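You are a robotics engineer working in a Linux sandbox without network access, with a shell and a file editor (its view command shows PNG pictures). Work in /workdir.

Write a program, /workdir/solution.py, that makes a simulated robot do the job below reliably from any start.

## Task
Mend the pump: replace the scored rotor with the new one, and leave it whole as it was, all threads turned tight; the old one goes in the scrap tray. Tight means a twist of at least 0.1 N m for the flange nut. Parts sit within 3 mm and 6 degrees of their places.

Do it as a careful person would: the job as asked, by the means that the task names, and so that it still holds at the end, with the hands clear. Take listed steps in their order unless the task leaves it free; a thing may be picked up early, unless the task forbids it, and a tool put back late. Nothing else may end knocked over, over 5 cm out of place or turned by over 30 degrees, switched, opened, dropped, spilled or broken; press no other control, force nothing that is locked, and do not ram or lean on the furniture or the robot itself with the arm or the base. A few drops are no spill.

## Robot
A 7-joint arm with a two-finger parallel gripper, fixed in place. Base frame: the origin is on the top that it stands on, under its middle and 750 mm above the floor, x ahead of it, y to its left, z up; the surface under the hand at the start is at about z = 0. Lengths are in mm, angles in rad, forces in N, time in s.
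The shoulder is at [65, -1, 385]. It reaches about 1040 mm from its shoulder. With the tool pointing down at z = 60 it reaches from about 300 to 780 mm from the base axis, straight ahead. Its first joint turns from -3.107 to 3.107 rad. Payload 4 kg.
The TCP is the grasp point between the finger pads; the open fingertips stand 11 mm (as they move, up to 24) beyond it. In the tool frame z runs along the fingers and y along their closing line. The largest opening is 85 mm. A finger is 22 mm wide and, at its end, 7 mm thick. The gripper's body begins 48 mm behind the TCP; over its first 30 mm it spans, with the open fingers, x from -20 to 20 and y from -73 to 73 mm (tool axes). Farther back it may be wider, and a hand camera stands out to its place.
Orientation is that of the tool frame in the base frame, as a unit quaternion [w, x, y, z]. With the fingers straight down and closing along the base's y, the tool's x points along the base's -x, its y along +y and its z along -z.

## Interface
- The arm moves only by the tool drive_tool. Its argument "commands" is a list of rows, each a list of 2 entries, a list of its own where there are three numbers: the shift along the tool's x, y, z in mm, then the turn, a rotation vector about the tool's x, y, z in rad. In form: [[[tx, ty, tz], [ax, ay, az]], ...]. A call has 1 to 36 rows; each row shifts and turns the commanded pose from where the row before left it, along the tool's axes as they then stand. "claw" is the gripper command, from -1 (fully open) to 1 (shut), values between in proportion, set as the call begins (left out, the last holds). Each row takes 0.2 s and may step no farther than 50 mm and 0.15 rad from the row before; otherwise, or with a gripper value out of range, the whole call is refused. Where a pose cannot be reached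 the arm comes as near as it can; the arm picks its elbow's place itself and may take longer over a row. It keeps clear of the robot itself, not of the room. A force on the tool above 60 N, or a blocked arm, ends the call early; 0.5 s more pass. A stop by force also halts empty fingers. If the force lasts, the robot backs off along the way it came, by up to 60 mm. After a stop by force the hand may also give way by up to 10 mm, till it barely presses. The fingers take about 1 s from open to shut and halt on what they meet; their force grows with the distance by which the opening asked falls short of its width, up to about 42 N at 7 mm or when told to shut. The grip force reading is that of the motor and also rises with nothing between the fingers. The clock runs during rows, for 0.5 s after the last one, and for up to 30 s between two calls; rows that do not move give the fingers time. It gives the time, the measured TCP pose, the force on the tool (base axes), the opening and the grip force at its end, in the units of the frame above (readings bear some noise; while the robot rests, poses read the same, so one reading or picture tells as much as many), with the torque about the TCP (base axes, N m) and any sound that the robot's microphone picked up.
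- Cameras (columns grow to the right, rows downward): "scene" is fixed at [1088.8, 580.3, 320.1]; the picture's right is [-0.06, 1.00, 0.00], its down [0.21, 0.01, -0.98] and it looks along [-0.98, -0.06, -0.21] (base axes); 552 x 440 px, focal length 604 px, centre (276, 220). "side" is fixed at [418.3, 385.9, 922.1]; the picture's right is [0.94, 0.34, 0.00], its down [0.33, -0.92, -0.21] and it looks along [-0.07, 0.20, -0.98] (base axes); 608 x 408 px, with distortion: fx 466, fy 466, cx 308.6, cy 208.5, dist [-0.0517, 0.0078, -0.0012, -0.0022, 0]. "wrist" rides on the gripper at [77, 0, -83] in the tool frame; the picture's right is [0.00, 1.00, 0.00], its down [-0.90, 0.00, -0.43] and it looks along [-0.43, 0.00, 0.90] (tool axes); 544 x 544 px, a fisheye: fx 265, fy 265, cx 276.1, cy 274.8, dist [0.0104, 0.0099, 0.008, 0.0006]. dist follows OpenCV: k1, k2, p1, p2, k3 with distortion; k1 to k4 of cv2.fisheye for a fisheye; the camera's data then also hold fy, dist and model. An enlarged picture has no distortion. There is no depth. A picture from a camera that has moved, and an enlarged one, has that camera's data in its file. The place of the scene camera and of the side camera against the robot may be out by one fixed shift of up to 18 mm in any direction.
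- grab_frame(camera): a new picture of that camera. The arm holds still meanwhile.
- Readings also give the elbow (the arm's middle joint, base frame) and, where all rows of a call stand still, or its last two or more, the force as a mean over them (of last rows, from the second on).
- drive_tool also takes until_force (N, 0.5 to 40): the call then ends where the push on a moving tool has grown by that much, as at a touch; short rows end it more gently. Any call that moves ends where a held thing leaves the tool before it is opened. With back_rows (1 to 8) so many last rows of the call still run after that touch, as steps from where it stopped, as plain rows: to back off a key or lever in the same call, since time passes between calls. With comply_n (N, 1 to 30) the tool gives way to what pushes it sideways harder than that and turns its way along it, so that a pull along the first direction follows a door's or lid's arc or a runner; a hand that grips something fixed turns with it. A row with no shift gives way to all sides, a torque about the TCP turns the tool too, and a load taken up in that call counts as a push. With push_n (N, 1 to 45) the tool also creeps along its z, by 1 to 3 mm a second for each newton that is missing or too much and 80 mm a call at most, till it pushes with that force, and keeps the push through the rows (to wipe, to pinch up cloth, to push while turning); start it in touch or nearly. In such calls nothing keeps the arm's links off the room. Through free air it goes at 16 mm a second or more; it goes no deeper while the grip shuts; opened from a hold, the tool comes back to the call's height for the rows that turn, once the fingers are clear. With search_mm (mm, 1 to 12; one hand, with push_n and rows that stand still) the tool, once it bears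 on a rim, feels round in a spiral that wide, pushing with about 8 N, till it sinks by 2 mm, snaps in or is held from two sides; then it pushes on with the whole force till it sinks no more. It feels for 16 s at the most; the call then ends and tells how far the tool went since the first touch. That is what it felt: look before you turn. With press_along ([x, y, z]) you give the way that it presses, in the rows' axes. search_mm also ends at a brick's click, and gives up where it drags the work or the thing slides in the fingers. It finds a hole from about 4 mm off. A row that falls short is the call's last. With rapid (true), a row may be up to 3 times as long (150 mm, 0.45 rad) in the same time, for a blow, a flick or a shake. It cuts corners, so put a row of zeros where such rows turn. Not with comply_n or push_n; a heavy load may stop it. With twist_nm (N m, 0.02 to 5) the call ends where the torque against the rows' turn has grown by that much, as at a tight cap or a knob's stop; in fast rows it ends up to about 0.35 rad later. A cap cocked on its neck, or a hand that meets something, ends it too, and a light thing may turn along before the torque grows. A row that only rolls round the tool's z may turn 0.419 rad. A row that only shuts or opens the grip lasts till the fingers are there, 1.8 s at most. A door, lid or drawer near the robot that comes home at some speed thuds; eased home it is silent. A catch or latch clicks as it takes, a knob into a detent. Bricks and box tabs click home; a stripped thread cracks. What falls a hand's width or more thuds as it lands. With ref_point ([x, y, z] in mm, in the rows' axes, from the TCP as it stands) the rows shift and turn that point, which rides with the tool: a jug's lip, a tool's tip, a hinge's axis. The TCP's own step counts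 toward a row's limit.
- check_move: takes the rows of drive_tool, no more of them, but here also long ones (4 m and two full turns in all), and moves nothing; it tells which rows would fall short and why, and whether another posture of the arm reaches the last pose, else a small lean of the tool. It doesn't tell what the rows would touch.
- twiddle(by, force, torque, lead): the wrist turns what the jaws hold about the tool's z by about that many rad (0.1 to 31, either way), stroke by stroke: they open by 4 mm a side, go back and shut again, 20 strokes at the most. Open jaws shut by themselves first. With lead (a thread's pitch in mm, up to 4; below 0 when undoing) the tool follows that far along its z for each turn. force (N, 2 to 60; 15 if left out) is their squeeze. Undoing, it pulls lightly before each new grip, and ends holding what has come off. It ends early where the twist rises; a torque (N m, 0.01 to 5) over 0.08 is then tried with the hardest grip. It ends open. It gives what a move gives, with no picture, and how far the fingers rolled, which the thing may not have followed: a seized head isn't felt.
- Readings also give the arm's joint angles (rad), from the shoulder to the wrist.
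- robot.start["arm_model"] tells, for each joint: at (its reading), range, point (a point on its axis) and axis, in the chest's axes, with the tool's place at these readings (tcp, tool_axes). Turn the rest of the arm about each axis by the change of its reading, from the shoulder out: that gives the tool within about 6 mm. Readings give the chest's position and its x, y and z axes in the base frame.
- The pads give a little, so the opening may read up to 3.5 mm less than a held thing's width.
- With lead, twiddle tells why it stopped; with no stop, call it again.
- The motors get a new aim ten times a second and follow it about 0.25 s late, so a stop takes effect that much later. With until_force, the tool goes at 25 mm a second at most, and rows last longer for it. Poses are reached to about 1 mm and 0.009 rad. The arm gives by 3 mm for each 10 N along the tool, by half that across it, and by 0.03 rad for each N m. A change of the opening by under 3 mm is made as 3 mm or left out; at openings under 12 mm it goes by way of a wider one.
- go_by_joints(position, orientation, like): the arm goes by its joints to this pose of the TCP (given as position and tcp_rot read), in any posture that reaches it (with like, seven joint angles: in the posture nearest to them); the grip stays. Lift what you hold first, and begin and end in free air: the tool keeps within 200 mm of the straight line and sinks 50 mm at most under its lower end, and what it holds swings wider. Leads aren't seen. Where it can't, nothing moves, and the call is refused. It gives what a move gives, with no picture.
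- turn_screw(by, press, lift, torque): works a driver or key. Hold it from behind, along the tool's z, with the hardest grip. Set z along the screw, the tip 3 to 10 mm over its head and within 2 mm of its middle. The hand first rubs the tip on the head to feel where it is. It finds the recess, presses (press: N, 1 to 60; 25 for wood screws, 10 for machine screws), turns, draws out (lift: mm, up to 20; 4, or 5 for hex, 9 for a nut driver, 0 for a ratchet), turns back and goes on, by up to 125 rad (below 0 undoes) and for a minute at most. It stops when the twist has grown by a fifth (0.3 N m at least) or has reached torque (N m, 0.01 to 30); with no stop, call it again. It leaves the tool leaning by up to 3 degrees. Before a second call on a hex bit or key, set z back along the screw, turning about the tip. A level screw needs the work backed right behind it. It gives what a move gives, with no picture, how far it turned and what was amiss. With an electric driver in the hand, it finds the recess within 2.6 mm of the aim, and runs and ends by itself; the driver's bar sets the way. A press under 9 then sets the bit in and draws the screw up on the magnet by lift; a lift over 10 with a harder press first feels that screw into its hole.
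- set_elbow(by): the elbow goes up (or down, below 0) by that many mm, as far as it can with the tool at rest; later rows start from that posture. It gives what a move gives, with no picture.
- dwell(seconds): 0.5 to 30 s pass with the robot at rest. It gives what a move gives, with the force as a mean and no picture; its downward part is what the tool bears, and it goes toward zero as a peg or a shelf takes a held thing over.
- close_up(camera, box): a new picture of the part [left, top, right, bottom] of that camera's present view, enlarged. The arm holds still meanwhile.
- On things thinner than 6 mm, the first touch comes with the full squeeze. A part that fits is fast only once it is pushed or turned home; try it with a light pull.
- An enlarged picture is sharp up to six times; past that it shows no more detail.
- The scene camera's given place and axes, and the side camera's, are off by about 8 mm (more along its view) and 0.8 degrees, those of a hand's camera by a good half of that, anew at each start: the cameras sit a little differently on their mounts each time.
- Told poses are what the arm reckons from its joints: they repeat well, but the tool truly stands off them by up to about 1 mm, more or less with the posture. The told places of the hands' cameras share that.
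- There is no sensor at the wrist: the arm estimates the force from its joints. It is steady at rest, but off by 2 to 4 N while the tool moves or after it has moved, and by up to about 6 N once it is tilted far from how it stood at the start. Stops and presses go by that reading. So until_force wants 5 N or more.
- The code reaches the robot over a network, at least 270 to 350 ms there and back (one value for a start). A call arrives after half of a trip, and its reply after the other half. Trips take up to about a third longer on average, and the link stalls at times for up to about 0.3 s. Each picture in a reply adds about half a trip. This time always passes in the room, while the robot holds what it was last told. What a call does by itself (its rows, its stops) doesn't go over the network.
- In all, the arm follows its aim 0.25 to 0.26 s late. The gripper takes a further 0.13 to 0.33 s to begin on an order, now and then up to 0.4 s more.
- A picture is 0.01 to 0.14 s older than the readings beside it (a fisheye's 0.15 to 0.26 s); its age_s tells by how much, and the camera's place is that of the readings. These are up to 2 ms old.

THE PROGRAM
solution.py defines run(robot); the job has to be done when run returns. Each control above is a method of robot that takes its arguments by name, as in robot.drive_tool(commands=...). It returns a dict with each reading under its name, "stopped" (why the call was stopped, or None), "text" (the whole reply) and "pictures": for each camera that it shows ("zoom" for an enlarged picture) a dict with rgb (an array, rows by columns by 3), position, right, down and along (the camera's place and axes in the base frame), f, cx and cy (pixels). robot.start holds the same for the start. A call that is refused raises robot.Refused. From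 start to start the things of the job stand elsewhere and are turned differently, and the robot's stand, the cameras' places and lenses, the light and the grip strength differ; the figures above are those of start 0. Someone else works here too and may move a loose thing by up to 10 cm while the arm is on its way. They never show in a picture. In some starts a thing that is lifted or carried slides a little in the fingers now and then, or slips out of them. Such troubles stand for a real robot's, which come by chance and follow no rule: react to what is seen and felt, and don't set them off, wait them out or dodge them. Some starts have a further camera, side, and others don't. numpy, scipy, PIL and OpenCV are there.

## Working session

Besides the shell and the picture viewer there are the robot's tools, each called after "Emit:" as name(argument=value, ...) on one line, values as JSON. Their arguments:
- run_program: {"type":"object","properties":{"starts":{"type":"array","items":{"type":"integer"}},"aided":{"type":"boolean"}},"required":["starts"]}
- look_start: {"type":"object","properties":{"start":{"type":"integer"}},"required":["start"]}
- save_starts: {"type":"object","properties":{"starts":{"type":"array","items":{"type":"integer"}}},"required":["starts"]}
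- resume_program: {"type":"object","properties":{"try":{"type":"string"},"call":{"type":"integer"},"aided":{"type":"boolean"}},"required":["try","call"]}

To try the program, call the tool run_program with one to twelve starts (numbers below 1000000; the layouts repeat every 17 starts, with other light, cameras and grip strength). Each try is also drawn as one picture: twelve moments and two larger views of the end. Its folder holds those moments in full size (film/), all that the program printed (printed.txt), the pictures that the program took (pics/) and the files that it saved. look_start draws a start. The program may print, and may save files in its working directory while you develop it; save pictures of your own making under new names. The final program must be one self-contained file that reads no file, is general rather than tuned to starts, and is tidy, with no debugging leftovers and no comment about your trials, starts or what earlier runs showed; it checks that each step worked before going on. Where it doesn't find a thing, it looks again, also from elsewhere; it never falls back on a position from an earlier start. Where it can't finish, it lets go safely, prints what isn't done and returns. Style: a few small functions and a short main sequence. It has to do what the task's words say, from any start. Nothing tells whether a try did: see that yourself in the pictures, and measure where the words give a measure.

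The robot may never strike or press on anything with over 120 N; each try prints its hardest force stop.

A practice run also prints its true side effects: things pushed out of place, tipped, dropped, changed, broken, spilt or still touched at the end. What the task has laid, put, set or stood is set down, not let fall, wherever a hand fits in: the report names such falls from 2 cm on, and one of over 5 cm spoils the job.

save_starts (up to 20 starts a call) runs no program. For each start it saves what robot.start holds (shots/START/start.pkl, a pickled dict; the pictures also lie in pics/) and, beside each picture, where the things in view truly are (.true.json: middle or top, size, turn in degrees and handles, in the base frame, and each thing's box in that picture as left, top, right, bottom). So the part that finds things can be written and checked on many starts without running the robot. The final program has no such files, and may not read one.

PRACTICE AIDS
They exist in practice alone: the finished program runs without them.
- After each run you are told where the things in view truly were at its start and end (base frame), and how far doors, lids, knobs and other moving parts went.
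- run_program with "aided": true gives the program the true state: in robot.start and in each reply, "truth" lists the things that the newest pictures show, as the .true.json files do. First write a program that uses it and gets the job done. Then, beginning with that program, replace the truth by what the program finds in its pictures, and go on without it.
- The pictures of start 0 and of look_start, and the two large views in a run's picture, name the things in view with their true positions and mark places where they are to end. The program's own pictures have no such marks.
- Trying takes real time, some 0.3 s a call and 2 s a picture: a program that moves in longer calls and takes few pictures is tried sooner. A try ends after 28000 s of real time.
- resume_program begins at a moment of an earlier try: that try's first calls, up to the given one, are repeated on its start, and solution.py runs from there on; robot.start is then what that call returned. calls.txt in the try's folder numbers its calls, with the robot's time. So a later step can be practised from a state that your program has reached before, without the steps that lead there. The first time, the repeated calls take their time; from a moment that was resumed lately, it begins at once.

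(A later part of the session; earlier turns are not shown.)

```bash
cd /workdir; ls; wc -l src/*.py dev/*.py; cat src/a_geometry.py src/b_parts.py
```

```text
dev
pics
runs
shots
solution.py
src
start0
  155 src/a_geometry.py
   57 src/b_parts.py
  225 src/c_vision.py
  127 src/d_hand.py
  122 src/e_bench.py
  314 src/f_job.py
  154 dev/aided1.py
    4 dev/build.py
   19 dev/core.py
   64 dev/debug.py
   14 dev/heldlog.py
   72 dev/lib0.py
   13 dev/mont.py
    5 dev/show.py
   16 dev/t1.py
   20 dev/t10.py
   11 dev/t11.py
    8 dev/t12.py
    8 dev/t2.py
   12 dev/t3.py
   15 dev/t4.py
   10 dev/t5.py
   50 dev/t6.py
   21 dev/t7.py
    7 dev/t8.py
    8 dev/t9.py
   70 dev/v0.py
 1601 total
"""Mend the pump: swap the scored rotor for the new one, guided by the hand camera.

Lengths are in mm and poses are 4 x 4 matrices in the base frame. A part's origin is the middle
of its foot and its z axis points up. Parts are found by fitting their edges to pictures.
"""
import cv2
import numpy as np
from numpy.lib.stride_tricks import sliding_window_view
from numpy.linalg import inv, norm
from scipy.optimize import least_squares
from scipy.spatial.transform import Rotation

UP = np.array([0.0, 0.0, 1.0])


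# ---------------------------------------------------------------- geometry

def pose(place=(0, 0, 0), turn=(0, 0, 0)):
    """The pose with this origin and this rotation vector."""
    matrix = np.eye(4)
    matrix[:3, :3], matrix[:3, 3] = cv2.Rodrigues(np.array(turn, float))[0], place
    return matrix


def shift(x=0.0, y=0.0, z=0.0):
    return pose((x, y, z))


def spin(angle):
    return pose(turn=(0, 0, angle))


def tip(angle):
    return pose(turn=(0, angle, 0))


def apply(matrix, points):
    return np.asarray(points) @ matrix[:3, :3].T + matrix[:3, 3]


def turn_of(matrix):
    return Rotation.from_matrix(matrix[:3, :3]).as_rotvec()


def wrap(angle, folds=1):
    """The smallest angle that looks the same on a thing with so many like sides."""
    return ((angle * folds + np.pi) % (2 * np.pi) - np.pi) / folds


def yaw_of(matrix):
    """The direction in which the x axis points, taken from the y axis so that a lean is ignored."""
    return np.arctan2(-matrix[0, 1], matrix[1, 1])


def tilt_of(matrix):
    return np.arccos(np.clip(matrix[2, 2], -1, 1))


def apart(a, b):
    """The level distance between two poses."""
    return norm(a[:2, 3] - b[:2, 3])


def unit(vectors):
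    return vectors / norm(vectors, axis=-1, keepdims=True)


# ---------------------------------------------------------------- shapes

def circle(radius, x=0.0, y=0.0, corners=48):
    angles = np.linspace(0, 2 * np.pi, corners, endpoint=False)
    return np.c_[x + radius * np.cos(angles), y + radius * np.sin(angles)]


def hull(*outlines):
    return cv2.convexHull(np.vstack(outlines).astype(np.float32))[:, 0].astype(float)


def slab(x, y, radius):
    """A rectangle with these half sides and round corners."""
    return hull(*(circle(radius, i * (x - radius), j * (y - radius), 16)
                  for i in (-1, 1) for j in (-1, 1)))


def inset(outline, by):
    sides = unit(np.roll(outline, -1, 0) - outline)
    before = np.roll(sides, 1, 0)
    mitre = (sides + before) / (1 + (sides * before).sum(1))[:, None]
    return outline + by * mitre[:, ::-1] * [-1, 1]


def trace(outline, z, spacing):
    """Evenly spaced points on a level outline, each followed by the line's direction."""
    sides = np.roll(outline, -1, 0) - outline
    ends = np.cumsum(norm(sides, axis=1))
    along = np.arange(spacing / 2, ends[-1], spacing)
    side = np.searchsorted(ends, along)
    ways = unit(sides)[side]
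    points = (outline + sides)[side] - ways * (ends[side] - along)[:, None]
    return np.c_[points, np.full(len(side), z), ways, np.zeros(len(side))]


class Shape:
    """Prisms (outline, foot, top, chamfer) and lines (outline, z), with so many like sides."""

    def __init__(self, folds, prisms, lines=()):
        self.folds, self.prisms = folds, prisms
        self.radius = max(norm(prism[0], axis=1).max() for prism in prisms)
        self.height = max(prism[2] for prism in prisms)
        self.size = np.hypot(self.radius, self.height / 2)
        self.spacing = self.radius ** 0.6 / 5
        lines = list(lines)
        for outline, foot, top, chamfer in prisms:
            lines += [(outline, foot), (outline, top - chamfer)]
            lines += [(inset(outline, chamfer), top)] if chamfer else []
        self.rims = np.vstack([trace(outline, z, self.spacing) for outline, z in lines])
        self.corner = np.array([-self.radius, -self.radius, 0]) - 1
        self.solid = np.zeros([int(4 * self.radius) + 5] * 2 + [int(2 * self.height) + 5], bool)
        for outline, foot, top, chamfer in prisms:
            face = np.zeros(self.solid.shape[:2], np.uint8)
            cells = 2 * (inset(outline, 0.6) - self.corner[:2])
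            cv2.fillPoly(face, [np.round(cells[:, ::-1]).astype(np.int32)], 1)
            self.solid[face > 0, int(2 * foot) + 3:int(2 * top) + 2] = True

    def contains(self, points):
        cells = np.clip(2 * (points - self.corner) + 0.5, 0, np.array(self.solid.shape) - 1)
        return self.solid[tuple(np.moveaxis(cells.astype(int), -1, 0))]

    def edges(self, eye):
        """The points, with their directions, on the edges that are seen from this place."""
        found = [self.rims]
        for outline, foot, top, chamfer in self.prisms:
            sides = unit(np.roll(outline, -1, 0) - outline)
            faces = (sides[:, ::-1] * [1, -1] * (eye[:2] - outline)).sum(1) > 0
            sharp = (sides * np.roll(sides, 1, 0)).sum(1) < 0.7
            corners = outline[(faces != np.roll(faces, 1)) | (faces & sharp)]
            levels = np.arange(foot + self.spacing / 2, top - chamfer, self.spacing)
            found += [[*corner, z, *UP] for corner in corners for z in levels]
        edges = np.vstack(found)
        steps = 1 + 1.6 * self.size * np.linspace(0, 1, 30)[:, None, None] ** 1.6
        edges = edges[~self.contains(edges[:, :3] + steps * unit(eye - edges[:, :3])).any(0)]
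        return edges[:, :3], edges[:, 3:]

    def footing(self, where):
        """The point under the shape's middle at the height of its lowest edge."""
        lowest = apply(where, self.rims[:, :3])[:, 2].min()
        return np.r_[apply(where, UP * self.height / 2)[:2], lowest]

    def turns(self, tilts):
        """Rotations with these tilts that stand for all others to about a quarter of a radian."""
        spins = np.arange(0, 2 * np.pi / self.folds, 0.24 * self.size / self.radius)
        return [spin(way) @ tip(tilt) @ spin(angle) for tilt in tilts for angle in spins
                for way in np.linspace(0, 2 * np.pi, int(1 + 25 * np.sin(tilt)), endpoint=False)]


def polar(radius_at, corners):
    angles = np.linspace(0, 2 * np.pi, corners, endpoint=False)
    return radius_at(angles)[:, None] * circle(1, corners=corners)


def lobes(angle):
    return 18.5 - 2.9 * np.cos(6 * angle) + 0.3 * np.cos(12 * angle) + 0.15 * np.cos(18 * angle)


def teeth(angle, wider=0.0):
    """The ring's inside: seven round teeth, one of them on the x axis."""
    off = wrap(angle, 7)
    half_chord = np.sqrt(np.maximum((7.1 - wider) ** 2 - (26.1 * np.sin(off)) ** 2, 0))
    return np.where(half_chord > 0, 26.1 * np.cos(off) - half_chord, np.inf).clip(0, 25.25 + wider)


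def nut_prisms(x=0.0, z=0.0):
    hexagon = circle(7.47, corners=6)[:, ::-1] * [-1, 1]
    return [(circle(8.6, x), z, z + 1.4, 0), (hexagon + [x, 0], z + 2.5, z + 11, 0.5)]


STUDS = (-50, 50)
ROTOR_SEAT, BODY_TOP, COVER_TOP, STUD_TOP, TRAY_FLOOR = 13, 36, 45, 53.5, 4
PITCH, NUT_HANG = 1.25, 28.3

LOZENGE = hull(circle(39.9, corners=96), *(circle(13, x) for x in STUDS))
PLATE = (slab(84, 48, 1), 0, 5, 0.7)
NUT = Shape(6, nut_prisms(), [(circle(4.4), 11), (circle(3.8), 10.5), (circle(4.4), 0)])
COVER = Shape(2, [(LOZENGE, 0, 9, 0.8), (circle(16), 10.7, 24.8, 1)],
              [(circle(11.9), 24.8), (circle(7.25), 24.8), (circle(7.25), 0)]
              + [(circle(4.8, x), z) for x in STUDS for z in (0, 9)])
ROTOR = Shape(6, [(circle(6.4), 0, 8, 0), (polar(lobes, 120), 8.6, 22.2, 0.6), (circle(7), 22.2, 65.2, 0)])
RING = Shape(7, [(circle(30.7), 0, 1, 0)],
             [(polar(teeth, 210), 0.2), (polar(lambda angle: teeth(angle, 0.8), 210), 1)])
BODY = Shape(2, [PLATE, (LOZENGE, 5, BODY_TOP, 0)] + [(circle(4, x), BODY_TOP, STUD_TOP, 0.8) for x in STUDS])
PUMP = Shape(2, [PLATE, (LOZENGE, 5, COVER_TOP, 0.8), (circle(16), 46.7, 60.8, 1), (circle(7), 61, 78.2, 0)]
             + [prism for x in STUDS for prism in nut_prisms(x, COVER_TOP)], [(circle(11.9), 60.8)])
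TRAY = Shape(2, [(slab(60, 65, 10), 0, 32, 0)], [(slab(57, 62, 7), 32)])

# Colours, as bounds on green / red and on blue / green.
BRASS, BROWN = ((0.66, 0), (1.1, 0.64)), ((0.33, 0), (0.66, 0.76))
STEEL, STEEL_OR_BLUE = ((0.83, 0.78), (1.17, 1.17)), ((0.83, 0.78), (9, 9))
RED = ((0, 0.7), (0.55, 9))


class Part:
    """A thing to be found. The fingers close to its width and reach down to its shoulder."""

    def __init__(self, name, shape, colour, width=0.0, shoulder=0.0, rests=()):
        self.name, self.shape, self.colour = name, shape, colour
        self.width, self.shoulder, self.rests = width, shoulder, rests
        self.where = None

    def footing(self):
        return self.shape.footing(self.where)
```

```bash
cd /workdir; cat src/c_vision.py src/d_hand.py
```

```text
# ---------------------------------------------------------------- pictures

CAMERA = (77, 0, 83)
MOUNT_PLAY = (4, 3, 7, 0.008, 0.008, 0.008)


def finger_reach(opening):
    """How far the fingertips stand beyond the TCP."""
    return 24.6 - 13.6 * (opening / 85) ** 2.6


def in_hand(points, opening):
    """Which points, given in the hand's frame, lie within its fingers or its body."""
    x, side, back = points[..., 0], abs(points[..., 1]), points[..., 2] + finger_reach(opening) + 1
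    gap = side - opening / 2
    fingers = (back > 0) & (gap > -0.7) & (gap < 9 + 0.6 * back) & (abs(x) < 12.5 + back / 8)
    return fingers | ((back > 68) & (side < 75) & (x > -45) & (x < 110))


def edge_field(rgb):
    """Colour gradients as complex numbers, squared so that either side may be the brighter."""
    soft = cv2.GaussianBlur(np.sqrt(rgb.astype(np.float32) + 8), (0, 0), 0.9)
    slope = cv2.Sobel(soft, -1, 1, 0) + 1j * cv2.Sobel(soft, -1, 0, 1)
    return ((slope / 8) ** 2).sum(2).astype(np.complex64)


def is_table(rgb):
    red, green, blue = np.moveaxis(rgb + 5.0, -1, 0)
    return (green ** 2 > 1.13 * red * blue) & (green > red) & (green > 0.92 * blue) & (green < 1.5 * blue)


def has_colour(rgb, colour):
    ratios = (rgb[..., 1:] + 5.0) / (rgb[..., :2] + 5.0)
    return ((ratios > colour[0]) & (ratios < colour[1])).all(-1) & (rgb.max(-1) > 40) & ~is_table(rgb)


def blur(mask, cells):
    return cv2.GaussianBlur(mask.astype(np.float32), (0, 0), cells)


def sample(image, pixels):
    return cv2.remap(image, pixels.astype(np.float32), None, cv2.INTER_LINEAR)


class View:
    """A picture of the hand camera, with the hand's pose and the error of the camera's mount."""

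    def __init__(self, picture, tool, opening, mount):
        self.picture, self.rgb, self.tool, self.opening = picture, picture['rgb'], tool, opening
        self.told = pose(apply(tool, CAMERA))
        self.told[:3, :3] = np.transpose([picture[axis] for axis in ('right', 'down', 'along')])
        self.field = edge_field(self.rgb)[..., None].view(np.float32)
        self.remount(mount)

    def remount(self, mount):
        seat = self.tool @ shift(*CAMERA)
        camera = seat @ pose(mount[:3], mount[3:]) @ inv(seat) @ self.told
        self.eye, self.to_camera = camera[:3, 3], inv(camera)

    def project(self, points):
        lens, local = self.picture, apply(self.to_camera, points)
        off_axis = norm(local[..., :2], axis=-1, keepdims=True) + 1e-9
        angle = np.arctan2(off_axis, local[..., 2:])
        if lens.get('model') == 'fisheye':
            radius = angle * np.polyval([*lens['dist'][::-1], 1], angle ** 2)
        else:
            radius = np.tan(np.minimum(angle, 1.5))
        return local[..., :2] / off_axis * radius * lens['f'] + [lens['cx'], lens['cy']]

    def shows(self, points):
        """Which points lie inside the picture and not behind the hand."""
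        pixels = self.project(points)
        shown = ((pixels > 3) & (pixels < np.array(self.rgb.shape[1::-1]) - 4)).all(-1)
        eye, rays = apply(inv(self.tool), self.eye), (points - self.eye) @ self.tool[:3, :3]
        for x in (12, 4, -4, -12):
            part_way = (x - eye[0]) / np.minimum(rays[..., :1], -1e-6)
            shown &= (part_way[..., 0] > 1) | ~in_hand(eye + part_way * rays, self.opening)
        return shown

    def scale(self, point):
        """Pixels for each mm at this point."""
        return self.picture['f'] / norm(point - self.eye)

    def plan(self, points, step):
        """The colours at a grid of points with this step."""
        soft = blur(self.rgb, max(0.4 * step * self.scale(points.mean((0, 1))), 0.1))
        return sample(soft, self.project(points))

    def at_level(self, points, z):
        """Where the lines of sight through these points meet a level."""
        rays = points - self.eye
        return self.eye + rays * (z - self.eye[2]) / rays[..., 2:]

    def outline(self, shape, where):
        """The shape's edges that this picture shows, as points and directions in its own frame."""
        points, ways = shape.edges(apply(inv(where), self.eye))
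        shown = self.shows(apply(where, points))
        return points[shown], ways[shown]

    def match(self, shape, where, reach):
        """Pairs the shape's edge points with the picture's edges that lie within reach of them."""
        points, ways = self.outline(shape, where)
        if len(points) < 10:
            return np.zeros((0, 3)), np.zeros((0, 2)), np.zeros((0, 2)), 10
        pixels = self.project(apply(where, points))
        across = unit(self.project(apply(where, points + 0.01 * ways)) - pixels)[:, ::-1] * [1, -1]
        scale = self.scale(where[:3, 3])
        span = max(reach * scale, 1.2)
        offsets = np.arange(-np.ceil(span), np.ceil(span) + 0.1, 0.5)
        field = sample(self.field, pixels[:, None] + offsets[:, None] * across[:, None]) @ [1, 1j]
        power = (field * (across @ [1, -1j])[:, None] ** 2).real
        left, mid, right = (np.sqrt(power.clip(0))[:, i:len(offsets) - 2 + i] for i in range(3))
        peaks = (mid > left) & (mid >= right) & (mid > 0.07) & (power > 0.8 * abs(field))[:, 1:-1]
        merit = peaks * np.minimum(mid, 0.4) * np.exp(-2 * (offsets[1:-1] / span) ** 2)
        best = np.arange(len(points)), merit.argmax(1)
        bend = np.minimum(left[best] - 2 * mid[best] + right[best], -1e-6)
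        offset = offsets[best[1] + 1] + (left[best] - right[best]) / bend / 4
        found = (merit[best] > 0) & (abs(offset) < span)
        targets = pixels + offset[:, None] * across
        return points[found], targets[found], across[found] / scale, len(points)


def grid(middle, half, step):
    """A level square of points round the middle; rows run along y and columns along x."""
    line = step * np.arange(-half, half + 1)
    return np.dstack([*np.meshgrid(line, line), np.zeros((len(line),) * 2)]) + middle


def search(views, shape, turns, footing, span):
    """Slides the shape, in each rotation, over a level square; gives each one's score and best pose."""
    step = shape.size / 16
    slide, margin = int(span / step) + 1, 24
    fields, matches = {}, []
    for turn in turns:
        guess = pose(footing - shape.footing(turn)) @ turn
        score = np.zeros((2 * slide + 1,) * 2)
        for view in views:
            points, ways = view.outline(shape, guess)
            if len(points) < 10:
                continue
            ends = apply(guess, [points, points + 0.01 * ways])
            level = 3 * round(np.median(ends[0, :, 2]) / 3)
            if (view, level) not in fields:
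                field = edge_field(view.plan(grid([*footing[:2], level], slide + margin, step), step))
                fields[view, level] = sliding_window_view(field / (abs(field) + 0.03), score.shape)
            spots = (view.at_level(ends, level) - footing)[..., :2]
            cells = np.clip(np.round(spots[0] / step).astype(int) + margin, 0, 2 * margin)
            weights = -(unit(spots[1] - spots[0]) @ [1, -1j]).astype(np.complex64) ** 2
            windows = fields[view, level][cells[:, 1], cells[:, 0]]
            score += np.tensordot(weights, windows, 1).real / len(points)
        row, column = np.unravel_index(score.argmax(), score.shape)
        matches.append((score.max(), shift((column - slide) * step, (row - slide) * step) @ guess))
    return matches


def fit(views, shape, where, play, reach):
    """Refines a pose within the play of its three shifts and turns; gives the share confirmed too."""
    play, change = np.array(play, float), np.zeros(6)

    def misses(by):
        now = where @ pose(by[:3], by[3:])
        return np.concatenate([((view.project(apply(now, points)) - targets) * across).sum(1)
                               for view, (points, targets, across, _) in zip(views, matches)])

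    for radius in np.geomspace(reach, 0.35, 10):
        matches = [view.match(shape, where @ pose(change[:3], change[3:]), radius) for view in views]
        miss = misses(change)
        slopes = np.array([(misses(change + 1e-4 * axis) - miss) / 1e-4 for axis in np.eye(6)])
        weighted = slopes * 3000 / (len(miss) + 1) / (1 + (2.5 * miss / radius) ** 2)
        change -= np.linalg.solve(weighted @ slopes.T + np.diag(play ** -2),
                                  weighted @ miss + change / play ** 2)
    share = sum(len(match[0]) for match in matches) / sum(match[3] for match in matches)
    return where @ pose(change[:3], change[3:]), share


def coloured(view, part, where):
    """Whether the picture shows the part's colour at that pose."""
    points = view.outline(part.shape, where)[0] * [0.85, 0.85, 1]
    if len(points) < 10:
        return False
    return has_colour(sample(view.rgb, view.project(apply(where, points))[None]), part.colour).mean() > 0.25


def recognise(views, part, turns, footings, span):
    """The part's best pose near these footings, and the share of its edges confirmed."""
    shape, results = part.shape, [(None, 0)]
    matches = [match for footing in footings for match in search(views, shape, turns, footing, span)]
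    for _, where in sorted(matches, key=lambda match: -match[0])[:3 + int(len(matches) ** 0.3)]:
        for reach in (shape.size / 8, shape.size / 20):
            where, share = fit(views, shape, where, (5, 5, 5, 0.1, 0.1, 0.2), reach)
        if coloured(views[-1], part, where):
            results.append((where, share))
    return max(results, key=lambda result: result[1])


def likely_places(view, part):
    """Blobs of the part's colour, of about its size and with table round them, best first."""
    points = grid([*view.eye[:2], 10], 200, 3)
    rgb, shown, cells = view.plan(points, 3), view.shows(points), part.shape.radius / 5
    mask = has_colour(rgb, part.colour) & shown
    blobs = (blur(mask, cells) - blur(mask, 2 * cells)) * (blur(is_table(rgb), cells + 14) > 0.2)
    peaks = (blobs > 0.06) & (blobs == cv2.dilate(blobs, np.ones((int(3 * cells) * 2 + 1,) * 2)))
    places, merits = points[peaks], blobs[peaks]
    if part.where is not None:
        merits = merits / (100 + norm(places - part.footing(), axis=1)) ** 2
    return places[np.argsort(-merits)]


def solve_mount(views, sightings):
    """The error of the camera's mount that makes these sightings of the shut pump agree."""
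    points = PUMP.rims[::8, :3]
    seen = [view.project(apply(where, points)) for view, where in zip(views, sightings)]

    def misses(x):
        where = pose((x[6], x[7], 0), (0, 0, x[8]))
        for view in views:
            view.remount(x[:6])
        errors = [(view.project(apply(where, points)) - pixels) / view.scale(where[:3, 3])
                  for view, pixels in zip(views, seen)]
        return np.r_[np.ravel(errors) / np.sqrt(len(points)), 0.1 * x[:6] / MOUNT_PLAY]

    start = np.r_[np.zeros(6), sightings[0][:2, 3], yaw_of(sightings[0])]
    x = least_squares(misses, start, x_scale='jac').x
    return x[:6], pose((x[6], x[7], 0), (0, 0, x[8])), norm(misses(x)) / np.sqrt(len(views))


# ---------------------------------------------------------------- the hand

FLIP = pose(turn=(np.pi, 0, 0))
STILL = [[0, 0, 0], [0, 0, 0]]


class Mishap(Exception):
    """A step went wrong; another try may mend it."""


def down(place, heading, lean=0.0):
    """The hand pointing down with its camera toward the heading and its wrist leaning away."""
    return pose(place) @ spin(heading) @ tip(-lean)


class Hand:
    """The arm. The hand's frame sits at the TCP, with z back up the fingers and x toward the camera."""

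    def __init__(self, robot):
        self.robot, self.mount = robot, np.zeros(6)
        self.load, self.grasp, self.held_width, self.strength = None, None, 0, 30
        model = robot.start['arm_model']
        joints = np.array(model['point'])
        self.shoulder = joints[0] * [1, 1, 0] + robot.start['chest position']
        self.arm_length = norm(joints[3] - joints[1]) + norm(joints[5] - joints[3])
        self.wrist = UP * norm(joints[5] - model['tcp'])
        self.note(robot.start)
        self.lens = View(robot.start['pictures']['wrist'], self.tool, self.opening, self.mount)

    def note(self, reply):
        """Takes in the readings of a reply and notices a lost load."""
        turn = Rotation.from_quat(np.roll(reply['tcp_rot'], -1)).as_rotvec()
        self.tool = self.aim = pose(reply['position'], turn) @ FLIP
        self.opening, self.roll = reply['width'], reply['joint angles'][6]
        if self.load:
            self.load.where = self.tool @ self.grasp
            if self.opening < self.held_width - 6:
                self.load = None
                raise Mishap('it slipped out of the fingers')
        return reply

    def azimuth(self, place):
        return np.arctan2(place[1] - self.shoulder[1], place[0] - self.shoulder[0])

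    def reaches(self, target):
        return norm(apply(target, self.wrist) - self.shoulder) < self.arm_length - 12

    def rows_to(self, target, step):
        """Rows along a straight line, turning the way round that the last joint allows."""
        start, line = self.aim, target[:3, 3] - self.aim[:3, 3]
        turn = wrap(yaw_of(target) - yaw_of(start))
        if abs(turn) > 0.3:
            here, there = self.azimuth(start[:3, 3]), self.azimuth(target[:3, 3])
            roll = self.roll + wrap(yaw_of(start) - here - self.roll)
            turn = wrap(yaw_of(target) - there) - roll + wrap(there - here)
        lean = turn_of(inv(spin(turn) @ start) @ target)
        count = int(max(norm(line) / step, (abs(turn) + norm(lean)) / 0.14)) + 1
        path = [pose(start[:3, 3] + part * line) @ spin(part * turn) @ pose(-start[:3, 3]) @ start
                @ pose(turn=part * lean) @ FLIP for part in np.linspace(0, 1, count + 1)]
        steps = [inv(before) @ after for before, after in zip(path, path[1:])]
        return [[step[:3, 3].tolist(), turn_of(step).tolist()] for step in steps]

    def go(self, target, step=35, touch=None):
        """Moves to a pose. Given a force of touch, it stops at that and tells whether it did."""
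        rows = self.rows_to(target, step) + [STILL] * (0 if touch else 2)
        options = {'until_force': touch} if touch else {}
        for first in range(0, len(rows), 36):
            reply = self.note(self.robot.drive_tool(commands=rows[first:first + 36], **options))
            if reply['stopped'] and touch:
                return True
            if reply['stopped']:
                raise Mishap(reply['stopped'])
        lag = inv(target) @ self.tool
        if norm(lag[:3, 3]) > 8:
            raise Mishap('the arm fell short')
        self.aim = target @ pose(0.4 * lag[:3, 3], 0.4 * turn_of(lag))
        return False

    def jaws(self, opening):
        aim = self.aim
        reply = self.note(self.robot.drive_tool(commands=[STILL], claw=1 - 2 * min(opening, 85) / 85))
        self.aim = aim
        return reply

    def open(self, opening):
        self.load = None
        self.jaws(opening)

    def hold(self, part):
        """Shuts the fingers on a part and notes how it lies in them."""
        self.strength = self.jaws(0)['grip_force']
        if not part.width - 3 < self.opening < part.width + 6:
            self.open(self.opening + 12)
            raise Mishap('the fingers missed it')
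        self.load, self.grasp, self.held_width = part, inv(self.tool) @ part.where, self.opening

    def twiddle(self, by, **options):
        """Turns a nut on its thread; gives the reason for stopping, if any."""
        reply = self.robot.twiddle(by=by, lead=PITCH * np.sign(by), force=30, **options)
        return self.note(reply)['stopped'] or ''

    def look(self, point=None, radius=0):
        """A picture: the whole view, or the part within a radius of a point, enlarged."""
        if point is None:
            reply = self.robot.grab_frame(camera='wrist')
        else:
            self.lens.remount(self.mount)
            point = apply(self.lens.tool @ inv(self.tool), point)
            size = np.array(self.lens.rgb.shape[1::-1])
            half = np.clip(radius * self.lens.scale(point), 45, size.min() / 3)
            middle = np.clip(self.lens.project(point), half, size - half)
            box = np.r_[middle - half, middle + half].astype(int).tolist()
            reply = self.robot.close_up(camera='wrist', box=box)
        return View(next(iter(reply['pictures'].values())), self.tool, self.opening, self.mount)

    def check_load(self):
        """Looks at how the held part lies in the fingers now."""
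        part = self.load
        view = self.look(apply(part.where, UP * part.shape.height / 2), part.shape.size + 8)
        turns = [self.tool @ tip(angle) @ self.grasp for angle in (-0.3, -0.15, 0, 0.15, 0.3)]
        footings = [part.footing() + z * UP for z in (-4, 0, 4)]
        where, share = recognise([view], part, turns, footings, 8)
        if share < SURE:
            raise Mishap('it cannot be made out in the fingers')
        part.where, self.grasp = where, inv(self.tool) @ where
```

```bash
cd /workdir; cat src/e_bench.py src/f_job.py
```

```text
# ---------------------------------------------------------------- the bench

SURE, LIKELY = 0.6, 0.48
LEVELS = (0, TRAY_FLOOR, BODY_TOP, COVER_TOP)


class Bench:
    """What is known of the job. The pump's frame has x along the studs and free table toward -y."""

    def __init__(self, hand):
        self.hand, self.heading, self.table = hand, yaw_of(hand.tool), None
        self.pump = Part('pump', PUMP, STEEL_OR_BLUE)
        self.ring = Part('outer ring', RING, STEEL)
        self.tray = Part('scrap tray', TRAY, RED)
        self.cover = Part('cover', COVER, STEEL, 32, 12, [2.65])
        self.old = Part('scored rotor', ROTOR, BROWN, 14, 32.5, [0.55, 1.83])
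        self.new = Part('new rotor', ROTOR, STEEL, 14, 32.5, [0.55, 1.83])
        self.nuts = [Part(f'nut {number}', NUT, BRASS, 13, 3.8, [1.8, np.pi]) for number in (1, 2)]

    def others(self, part):
        things = [self.tray, self.cover, self.old, self.new, *self.nuts]
        return [thing for thing in things if thing is not part and thing.where is not None]

    def obstacles(self, part):
        """Points on the edges of all known things but this one."""
        things = [(thing.shape, thing.where) for thing in self.others(part)] + [(BODY, self.pump.where)]
        return np.vstack([apply(where, shape.rims[:, :3]) for shape, where in things])

    def travel(self, target):
        """Goes up, across and down to a pose, high enough to clear what lies on the way."""
        hand, load = self.hand, self.hand.load
        start, level = hand.tool, max(hand.tool[2, 3], target[2, 3])
        if self.pump.where is not None and apart(start, target) > 3:
            points, path = self.obstacles(load), np.linspace(start[:2, 3], target[:2, 3], 40)
            width = load.shape.radius + 18 if load else 70
            near = norm(points[:, None, :2] - path, axis=2).min(1) < width
            hang = max(end[2, 3] - load.shape.footing(end @ hand.grasp)[2] if load else 30
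                       for end in (start, target))
            level = max(level, points[near, 2].max(initial=35) + 7 + max(hang, 28))
        for stop in (shift(z=level - start[2, 3]) @ start, shift(z=level - target[2, 3]) @ target, target):
            if not np.allclose(stop, hand.tool, atol=np.array([0.02, 0.02, 0.02, 1.5])):
                hand.go(stop, step=15 if load else 40)

    def lookout(self, place, height=330):
        """A pose high over a place, drawn in toward the robot as far as its reach asks."""
        out = (place - self.hand.shoulder) * [1, 1, 0]
        place = self.hand.shoulder * [1, 1, 0] + unit(out) * np.clip(norm(out), 350, 560)
        return down(place + height * UP, self.heading)

    def vantage(self, place, back):
        """A pose for a close look at a place, so far back toward the camera's side."""
        target = down([*place[:2], 135], self.heading) @ shift(x=back)
        if self.hand.reaches(target):
            return target
        return down([*place[:2], 10], self.hand.azimuth(place), 0.5) @ shift(x=back - 40, z=130)

    def pick_out(self, views, part, turns, footings, span):
        """Recognises a part, but takes no other known part of its kind for it."""
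        where, share = recognise(views, part, turns, footings, span)
        twins = [other for other in self.others(part) if other.colour == part.colour]
        if share and any(norm(other.where[:3, 3] - where[:3, 3]) < 6 for other in twins):
            return None, 0
        return where, share

    def examine(self, part, wide=False):
        """Looks closely from two sides where the part should be, or all round there if wide."""
        shape, place, span, views = part.shape, part.footing(), 50 if wide else 8, []
        for back in (60, 0):
            self.travel(self.vantage(place, back))
            middle = [*place[:2], 30] if wide else apply(part.where, UP * shape.height / 2)
            views.append(self.hand.look(np.array(middle), shape.size + span))
        trials = [([part.where @ turn for turn in shape.turns([0])], [place[2]])]
        if wide:
            trials = [(shape.turns([0, *part.rests]), LEVELS),
                      (shape.turns(np.arange(0.25, 3, 0.25)), range(0, 60, 12))]
        best, best_share = None, LIKELY
        for turns, levels in trials:
            where, share = self.pick_out(views, part, turns, [np.r_[place[:2], z] for z in levels], span)
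            if share > best_share:
                best, best_share = where, share
            if share > SURE:
                break
        if best is not None:
            part.where = best
        return best is not None

    def sightings(self, part, lookouts):
        """Poses at which the part seems to be, as seen from one high pose after another."""
        shape = part.shape
        turns, levels = shape.turns([0, *part.rests]), LEVELS[::2] if part.rests else [0]
        for lookout in lookouts:
            self.travel(lookout)
            for place in likely_places(self.hand.look(), part)[:6]:
                self.travel(lookout)
                view = self.hand.look(place, shape.size + 35)
                footings = [view.at_level(place, z + shape.height / 3) * [1, 1, 0] + z * UP for z in levels]
                where, share = self.pick_out([view], part, turns, footings, 10 + shape.size / 2)
                if share > LIKELY:
                    yield where

    def locate(self, part):
        """Finds a part: where it was last, then round there, then all over the table."""
        if part.where is not None and (self.examine(part) or self.examine(part, True) and self.examine(part)):
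            return
        places = apply(self.pump.where, [(-100, 0, 0), (60, -120, 0), (-250, -60, 0), (-60, -280, 0)])
        for part.where in self.sightings(part, map(self.lookout, places)):
            if self.examine(part) or self.examine(part, True) and self.examine(part):
                return
        raise Mishap('it is nowhere to be seen')

    def free_spot(self, wish, room):
        """The nearest place to the wish with that much bare table all round, well within reach."""
        points = grid(self.pump.where[:3, 3], 110, 4)
        bare = is_table(self.table.plan(points, 4)) & self.table.shows(points)
        clear = 4 * cv2.distanceTransform(np.pad(bare, 1).astype(np.uint8), cv2.DIST_L2, 5)[1:-1, 1:-1]
        reach = norm((points - self.hand.shoulder)[..., :2], axis=-1)
        spots = points[(clear > room) & (reach > 380) & (reach < 670)]
        if not len(spots):
            raise Mishap('there is no free table to set it on')
        return spots[norm(spots - wish, axis=1).argmin()]


# ---------------------------------------------------------------- handling parts

def grasp_pose(part, back, side):
    """The hand, with these z and y axes, holding the part by what stands above its shoulder."""
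    axis, target = part.where[:3, 2], np.eye(4)
    target[:3, :3] = np.transpose([np.cross(side, back), side, back])
    slant = np.arccos(np.clip(back @ axis, -1, 1))
    corner = apply(part.where, UP * part.shoulder) + max(11 - 14 * slant, -6) * np.cross(axis, side)
    target = pose(corner) @ target @ shift(11, 0, finger_reach(part.width))
    tips = [(x, y, -finger_reach(part.width)) for x in (-11, 11) for y in (-part.width, part.width)]
    sunk = part.footing()[2] + 1.5 - apply(target, tips)[:, 2].min()
    return target @ shift(z=max(sunk, 0) / back[2])


def plan_grasp(bench, part, first=()):
    """The best grasp in reach: along the part's axis if that is clear, else from the nearest side."""
    axis, folds = part.where[:3, 2], part.shape.folds
    slanted = [*first, UP] + [down(UP, way, lean)[:3, 2] for lean in (0.3, 0.55) for way in np.arange(8) * np.pi / 4]
    grasps = [grasp_pose(part, back, unit(np.cross(back, axis))) for back in slanted if back @ axis < 0.99]
    if tilt_of(part.where) < 0.65:
        sides = [(part.where @ spin(2 * np.pi * fold / folds))[:3, 0] for fold in range(folds)]
        straight = [grasp_pose(part, axis, side) for side in sides]
        grasps[len(first):len(first)] = sorted(straight, key=lambda at: abs(wrap(yaw_of(at) - bench.heading)))
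    grasps, points = list(filter(bench.hand.reaches, grasps)), bench.obstacles(part)
    if not grasps:
        raise Mishap('it is out of reach')
    return min(grasps, key=lambda at: in_hand(apply(inv(at), points), part.width + 13).sum())


def approach(bench, part, first=()):
    """Brings the open fingers round the part, noting on the way where the table is free."""
    hand = bench.hand
    if tilt_of(part.where) < 0.05:
        part.where = pose(part.where[:3, 3]) @ spin(yaw_of(part.where))
    bench.table, target = hand.look(), plan_grasp(bench, part, first)
    hand.open(part.width + 13)
    bench.travel(target @ shift(z=35))
    if hand.go(target, step=5, touch=10):
        raise Mishap('the fingers met something on the way down')


def take(bench, part, first=()):
    approach(bench, part, first)
    bench.hand.hold(part)


def set_down(bench, place, heading, lean):
    """Lowers the load onto a place till it bears, and lets go."""
    hand, attitude = bench.hand, down((0, 0, 0), heading, lean)
    target = pose(place - hand.load.shape.footing(attitude @ hand.grasp)) @ attitude
    bench.travel(shift(z=35) @ target)
    if hand.go(shift(z=10) @ target, step=5, touch=10):
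        raise Mishap('something is in the way of setting it down')
    hand.go(shift(z=-7) @ target, step=1.5, touch=6)
    hand.open(hand.opening + 14)


def put_aside(bench):
    """Sets the load on free table, turned as near to upright as the hand can lean."""
    hand, pump = bench.hand, bench.pump.where
    slant = wrap(np.arctan2(hand.grasp[0, 2], hand.grasp[2, 2]) - 2.5) + 2.5
    if slant < 0.2:
        along = np.clip(apply(inv(pump), hand.load.footing())[0], -50, 50)
        spot = bench.free_spot(apply(pump, (1.6 * along, -90, 0)), max(hand.load.shape.radius + 12, 45))
        set_down(bench, spot, bench.heading, slant)
    else:
        spot = bench.free_spot(apply(pump, (0, -200, 0)), 100)
        set_down(bench, spot, hand.azimuth(spot), min(slant, 1.15))


def line_up(bench, seat, height):
    """Holds the load so high over its seat; gives the hand's pose at which it will be seated."""
    hand = bench.hand
    folds = hand.load.shape.folds
    seat = seat @ spin(wrap(bench.heading + yaw_of(hand.grasp) - yaw_of(seat), folds))
    bench.travel(shift(z=height) @ seat @ inv(hand.grasp))
    hand.check_load()
    if tilt_of(hand.grasp) > 0.2:
        raise Mishap('it has tipped in the fingers')
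    target = seat @ inv(hand.grasp)
    hand.go(shift(z=height) @ target)
    return target


def insert(bench, part, seat, height):
    """Takes a part and pushes it home from above; one that can't be held straight is stood up."""
    hand = bench.hand
    take(bench, part)
    if tilt_of(hand.grasp) > 0.2:
        return put_aside(bench)
    for _ in range(3):
        target = line_up(bench, seat, height)
        hand.go(shift(z=-8) @ target, step=1.5, touch=18)
        if part.where[2, 3] < seat[2, 3] + 2:
            return hand.open(part.width + 14)
    raise Mishap('it does not go home')


def sits(part, seat, slack=1.5):
    return norm(part.where[:3, 3] - seat[:3, 3]) < slack and tilt_of(part.where) < 0.07


def pursue(bench, part, done, step):
    """Repeats a step, looking for the part afresh each time, until it is seen to be done."""
    mishaps = 0
    for _ in range(20):
        try:
            if bench.hand.load:
                put_aside(bench)
            bench.locate(part)
            if done():
                return
            step()
        except Mishap as mishap:
            print(f'{part.name}: {mishap}')
            mishaps += 1
            if mishaps == 8:
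                break
    raise Mishap(f'the {part.name} did not get to its place')


# ---------------------------------------------------------------- the job's steps

def find_pump(bench):
    """Finds the pump from high up, swinging round if need be, and faces it from its free side."""
    hand = bench.hand
    high, axis = shift(z=380 - hand.tool[2, 3]) @ hand.tool, pose(hand.shoulder)
    lookouts = [axis @ spin(angle) @ inv(axis) @ high for angle in (0, -0.5, 0, 0.5, -0.3, -1, 0.3, 1)]
    where = next(bench.sightings(bench.pump, lookouts), None)
    if where is None:
        raise Mishap('the pump is nowhere to be seen')
    bench.travel(bench.lookout(where[:3, 3], 380))
    view = hand.look()
    turned = [pose([*where[:2, 3], 0]) @ spin(yaw_of(where) + half) for half in (0, np.pi)]
    sides = [apply(at, grid((0, -190, 0), 20, 5)) for at in turned]
    free = [is_table(view.plan(side, 5))[view.shows(side)].mean() for side in sides]
    bench.pump.where = turned[int(free[1] > free[0])]
    bench.heading = yaw_of(bench.pump.where) - np.pi / 2
    bench.travel(bench.lookout(where[:3, 3], 380))


def calibrate(bench):
    """Looks at the pump from several poses, to learn its true pose and the camera's."""
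    hand, pump, views, sightings = bench.hand, bench.pump, [], []
    for x, z, turn in ((-40, 260, 0), (0, 200, 2.8), (0, 125, 2.8), (0, 125, 1.4), (45, 125, 0), (-45, 125, 0)):
        target = down(apply(pump.where, (x, 0, z)), bench.heading + turn)
        bench.travel(target)
        view = hand.look(apply(pump.where, 40 * UP), 110)
        footings = [pump.footing() + z * UP for z in (-10, 0, 10)]
        where, share = recognise([view], pump, [pump.where], footings, 30)
        if share > SURE:
            views.append(view)
            sightings.append(where)
            pump.where = pose([*where[:2, 3], 0]) @ spin(yaw_of(where))
    if len(views) < 5:
        raise Mishap('the pump cannot be made out from near')
    for _ in range(3):
        hand.mount, pump.where, spread = solve_mount(views, sightings)
        sightings = [fit([view], PUMP, pump.where, (5, 5, 5, 0.005, 0.005, 0.05), 2)[0] for view in views]
    if spread > 1:
        raise Mishap('the looks at the pump do not agree')
    bench.heading = yaw_of(pump.where) - np.pi / 2
    bench.cover.where, bench.old.where = pump.where @ shift(z=BODY_TOP), pump.where @ shift(z=ROTOR_SEAT)
    for nut, x in zip(bench.nuts, STUDS):
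        nut.where = pump.where @ shift(x, 0, COVER_TOP)


def on_stud(bench, nut):
    """The foot of the stud on which the nut is, if it is on one."""
    for x in STUDS:
        stud = bench.pump.where @ shift(x, 0, COVER_TOP)
        if apart(nut.where, stud) < 2 and nut.where[2, 3] > COVER_TOP - 2 and tilt_of(nut.where) < 0.2:
            return stud
    return None


def take_off(bench, part):
    """Takes a nut or the cover off the pump and stands it on the table."""
    hand = bench.hand

    def step():
        if part.shape is NUT and on_stud(bench, part) is not None:
            approach(bench, part)
            if 'come off' not in hand.twiddle(-31):
                part.where = shift(z=hand.tool[2, 3] - NUT_HANG - part.where[2, 3]) @ part.where
                return
            part.where = hand.tool @ shift(z=-NUT_HANG) @ spin(np.pi / 2)
            hand.hold(part)
            hand.go(shift(z=6) @ hand.tool)
            hand.check_load()
        else:
            take(bench, part)
        put_aside(bench)

    pursue(bench, part, lambda: part.where[2, 3] < 2.5 and tilt_of(part.where) < 0.07, step)


def scrap_rotor(bench):
    """Sets the scored rotor in the tray, the hand leaning so as to reach that far."""
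    hand, rotor, tray = bench.hand, bench.old, bench.tray

    def step():
        heading = hand.azimuth(tray.footing())
        take(bench, rotor, [down(UP, heading, 0.5)[:3, 2]] if tilt_of(rotor.where) < 0.2 else [])
        bench.travel(down(tray.footing() + 115 * UP, heading, 0.5) @ shift(x=-30))
        view = hand.look(tray.footing(), 200)
        where, share = recognise([view], tray, TRAY.turns([0]), [tray.footing()], 110)
        if share < LIKELY:
            raise Mishap('the tray is not where it was')
        tray.where = where
        set_down(bench, down([*where[:2, 3], TRAY_FLOOR], heading) [:3] @ (-12, 0, 0, 1), heading, 0.5)

    def done():
        if apart(rotor.where, bench.pump.where) > 60:
            bench.locate(tray)
        inside = abs(apply(inv(tray.where), rotor.footing())) < (55, 60, TRAY_FLOOR + 4)
        return inside.all()

    pursue(bench, rotor, done, step)


def meshing_seat(bench):
    """The pose in which a rotor meshes with the outer ring as that now lies."""
    pump, ring = bench.pump.where, bench.ring
    bench.travel(bench.vantage(pump[:3, 3], -45))
    view = bench.hand.look(apply(pump, UP * BODY_TOP), 40)
    where, share = recognise([view], ring, RING.turns([0]), [apply(pump, UP * (BODY_TOP - 1))], 5)
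    if share > LIKELY:
        ring.where = where
    if ring.where is None:
        raise Mishap('the outer ring cannot be made out')
    local = inv(pump) @ ring.where
    meshing_side = np.pi if local[0, 3] > 0 else 0
    return pump @ shift(z=ROTOR_SEAT) @ spin(wrap(yaw_of(local) - meshing_side, 7) * 7 / 6)


def fit_rotor(bench):
    def step():
        seat = meshing_seat(bench)
        bench.locate(bench.new)
        insert(bench, bench.new, seat, 28)

    pursue(bench, bench.new, lambda: sits(bench.new, bench.pump.where @ shift(z=ROTOR_SEAT), 2), step)


def fit_cover(bench):
    seat = bench.pump.where @ shift(z=BODY_TOP)
    pursue(bench, bench.cover, lambda: sits(bench.cover, seat), lambda: insert(bench, bench.cover, seat, 48))


def start_nut(bench, nut, stud):
    """Takes a loose nut and sets it on the end of a stud; tells whether it is ready to be turned."""
    hand = bench.hand
    take(bench, nut)
    if tilt_of(hand.grasp) > 0.2:
        return put_aside(bench)
    target = line_up(bench, stud, 14)
    if norm(hand.grasp[:2, 3]) > 1.5 or tilt_of(hand.grasp) > 0.08:
        raise Mishap('it is off the axis of the fingers')
    if not hand.go(shift(z=3) @ target, step=0.7, touch=5):
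        raise Mishap('it did not meet the stud')
    hand.load = None
    return True


def fit_nut(bench, nut, x):
    """Runs a nut down its stud and tightens it, with a torque that the grip can bear."""
    hand, stud, tight = bench.hand, bench.pump.where @ shift(x, 0, COVER_TOP), False

    def step():
        nonlocal tight
        if tight:
            tight = False
            return take_off(bench, nut)
        if on_stud(bench, nut) is not None:
            approach(bench, nut)
        elif not start_nut(bench, nut, stud):
            return
        torque = float(np.clip(0.006 * hand.strength, 0.14, 0.24))
        tight = all('torque' in hand.twiddle(by, torque=torque) for by in (31, 1))
        nut.where = shift(z=max(hand.tool[2, 3] - NUT_HANG - COVER_TOP, 0)) @ stud

    pursue(bench, nut, lambda: tight and sits(nut, stud), step)


def clear_hand(bench):
    """Sets down whatever is still held and lifts the hand away."""
    try:
        if bench.hand.load:
            put_aside(bench)
        bench.hand.go(shift(z=max(220 - bench.hand.tool[2, 3], 1)) @ bench.hand.tool)
    except Mishap as mishap:
        print(f'The hand is not clear: {mishap}')


def run(robot):
    bench = Bench(Hand(robot))
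    steps = [('find the pump', lambda: (find_pump(bench), calibrate(bench))),
             ('find the new rotor and the tray', lambda: (bench.locate(bench.new), bench.locate(bench.tray))),
             ('take off the nuts', lambda: [take_off(bench, nut) for nut in bench.nuts]),
             ('take off the cover', lambda: take_off(bench, bench.cover)),
             ('scrap the scored rotor', lambda: scrap_rotor(bench)),
             ('fit the new rotor', lambda: fit_rotor(bench)),
             ('fit the cover', lambda: fit_cover(bench)),
             ('tighten the nuts', lambda: [fit_nut(bench, nut, x) for nut, x in zip(bench.nuts, STUDS)])]
    try:
        while steps:
            steps[0][1]()
            steps.pop(0)
        print('The pump is mended.')
    except (Mishap, robot.Refused) as trouble:
        print(f'Stopped: {trouble}. Not done: {", ".join(name for name, _ in steps)}.')
    clear_hand(bench)
```

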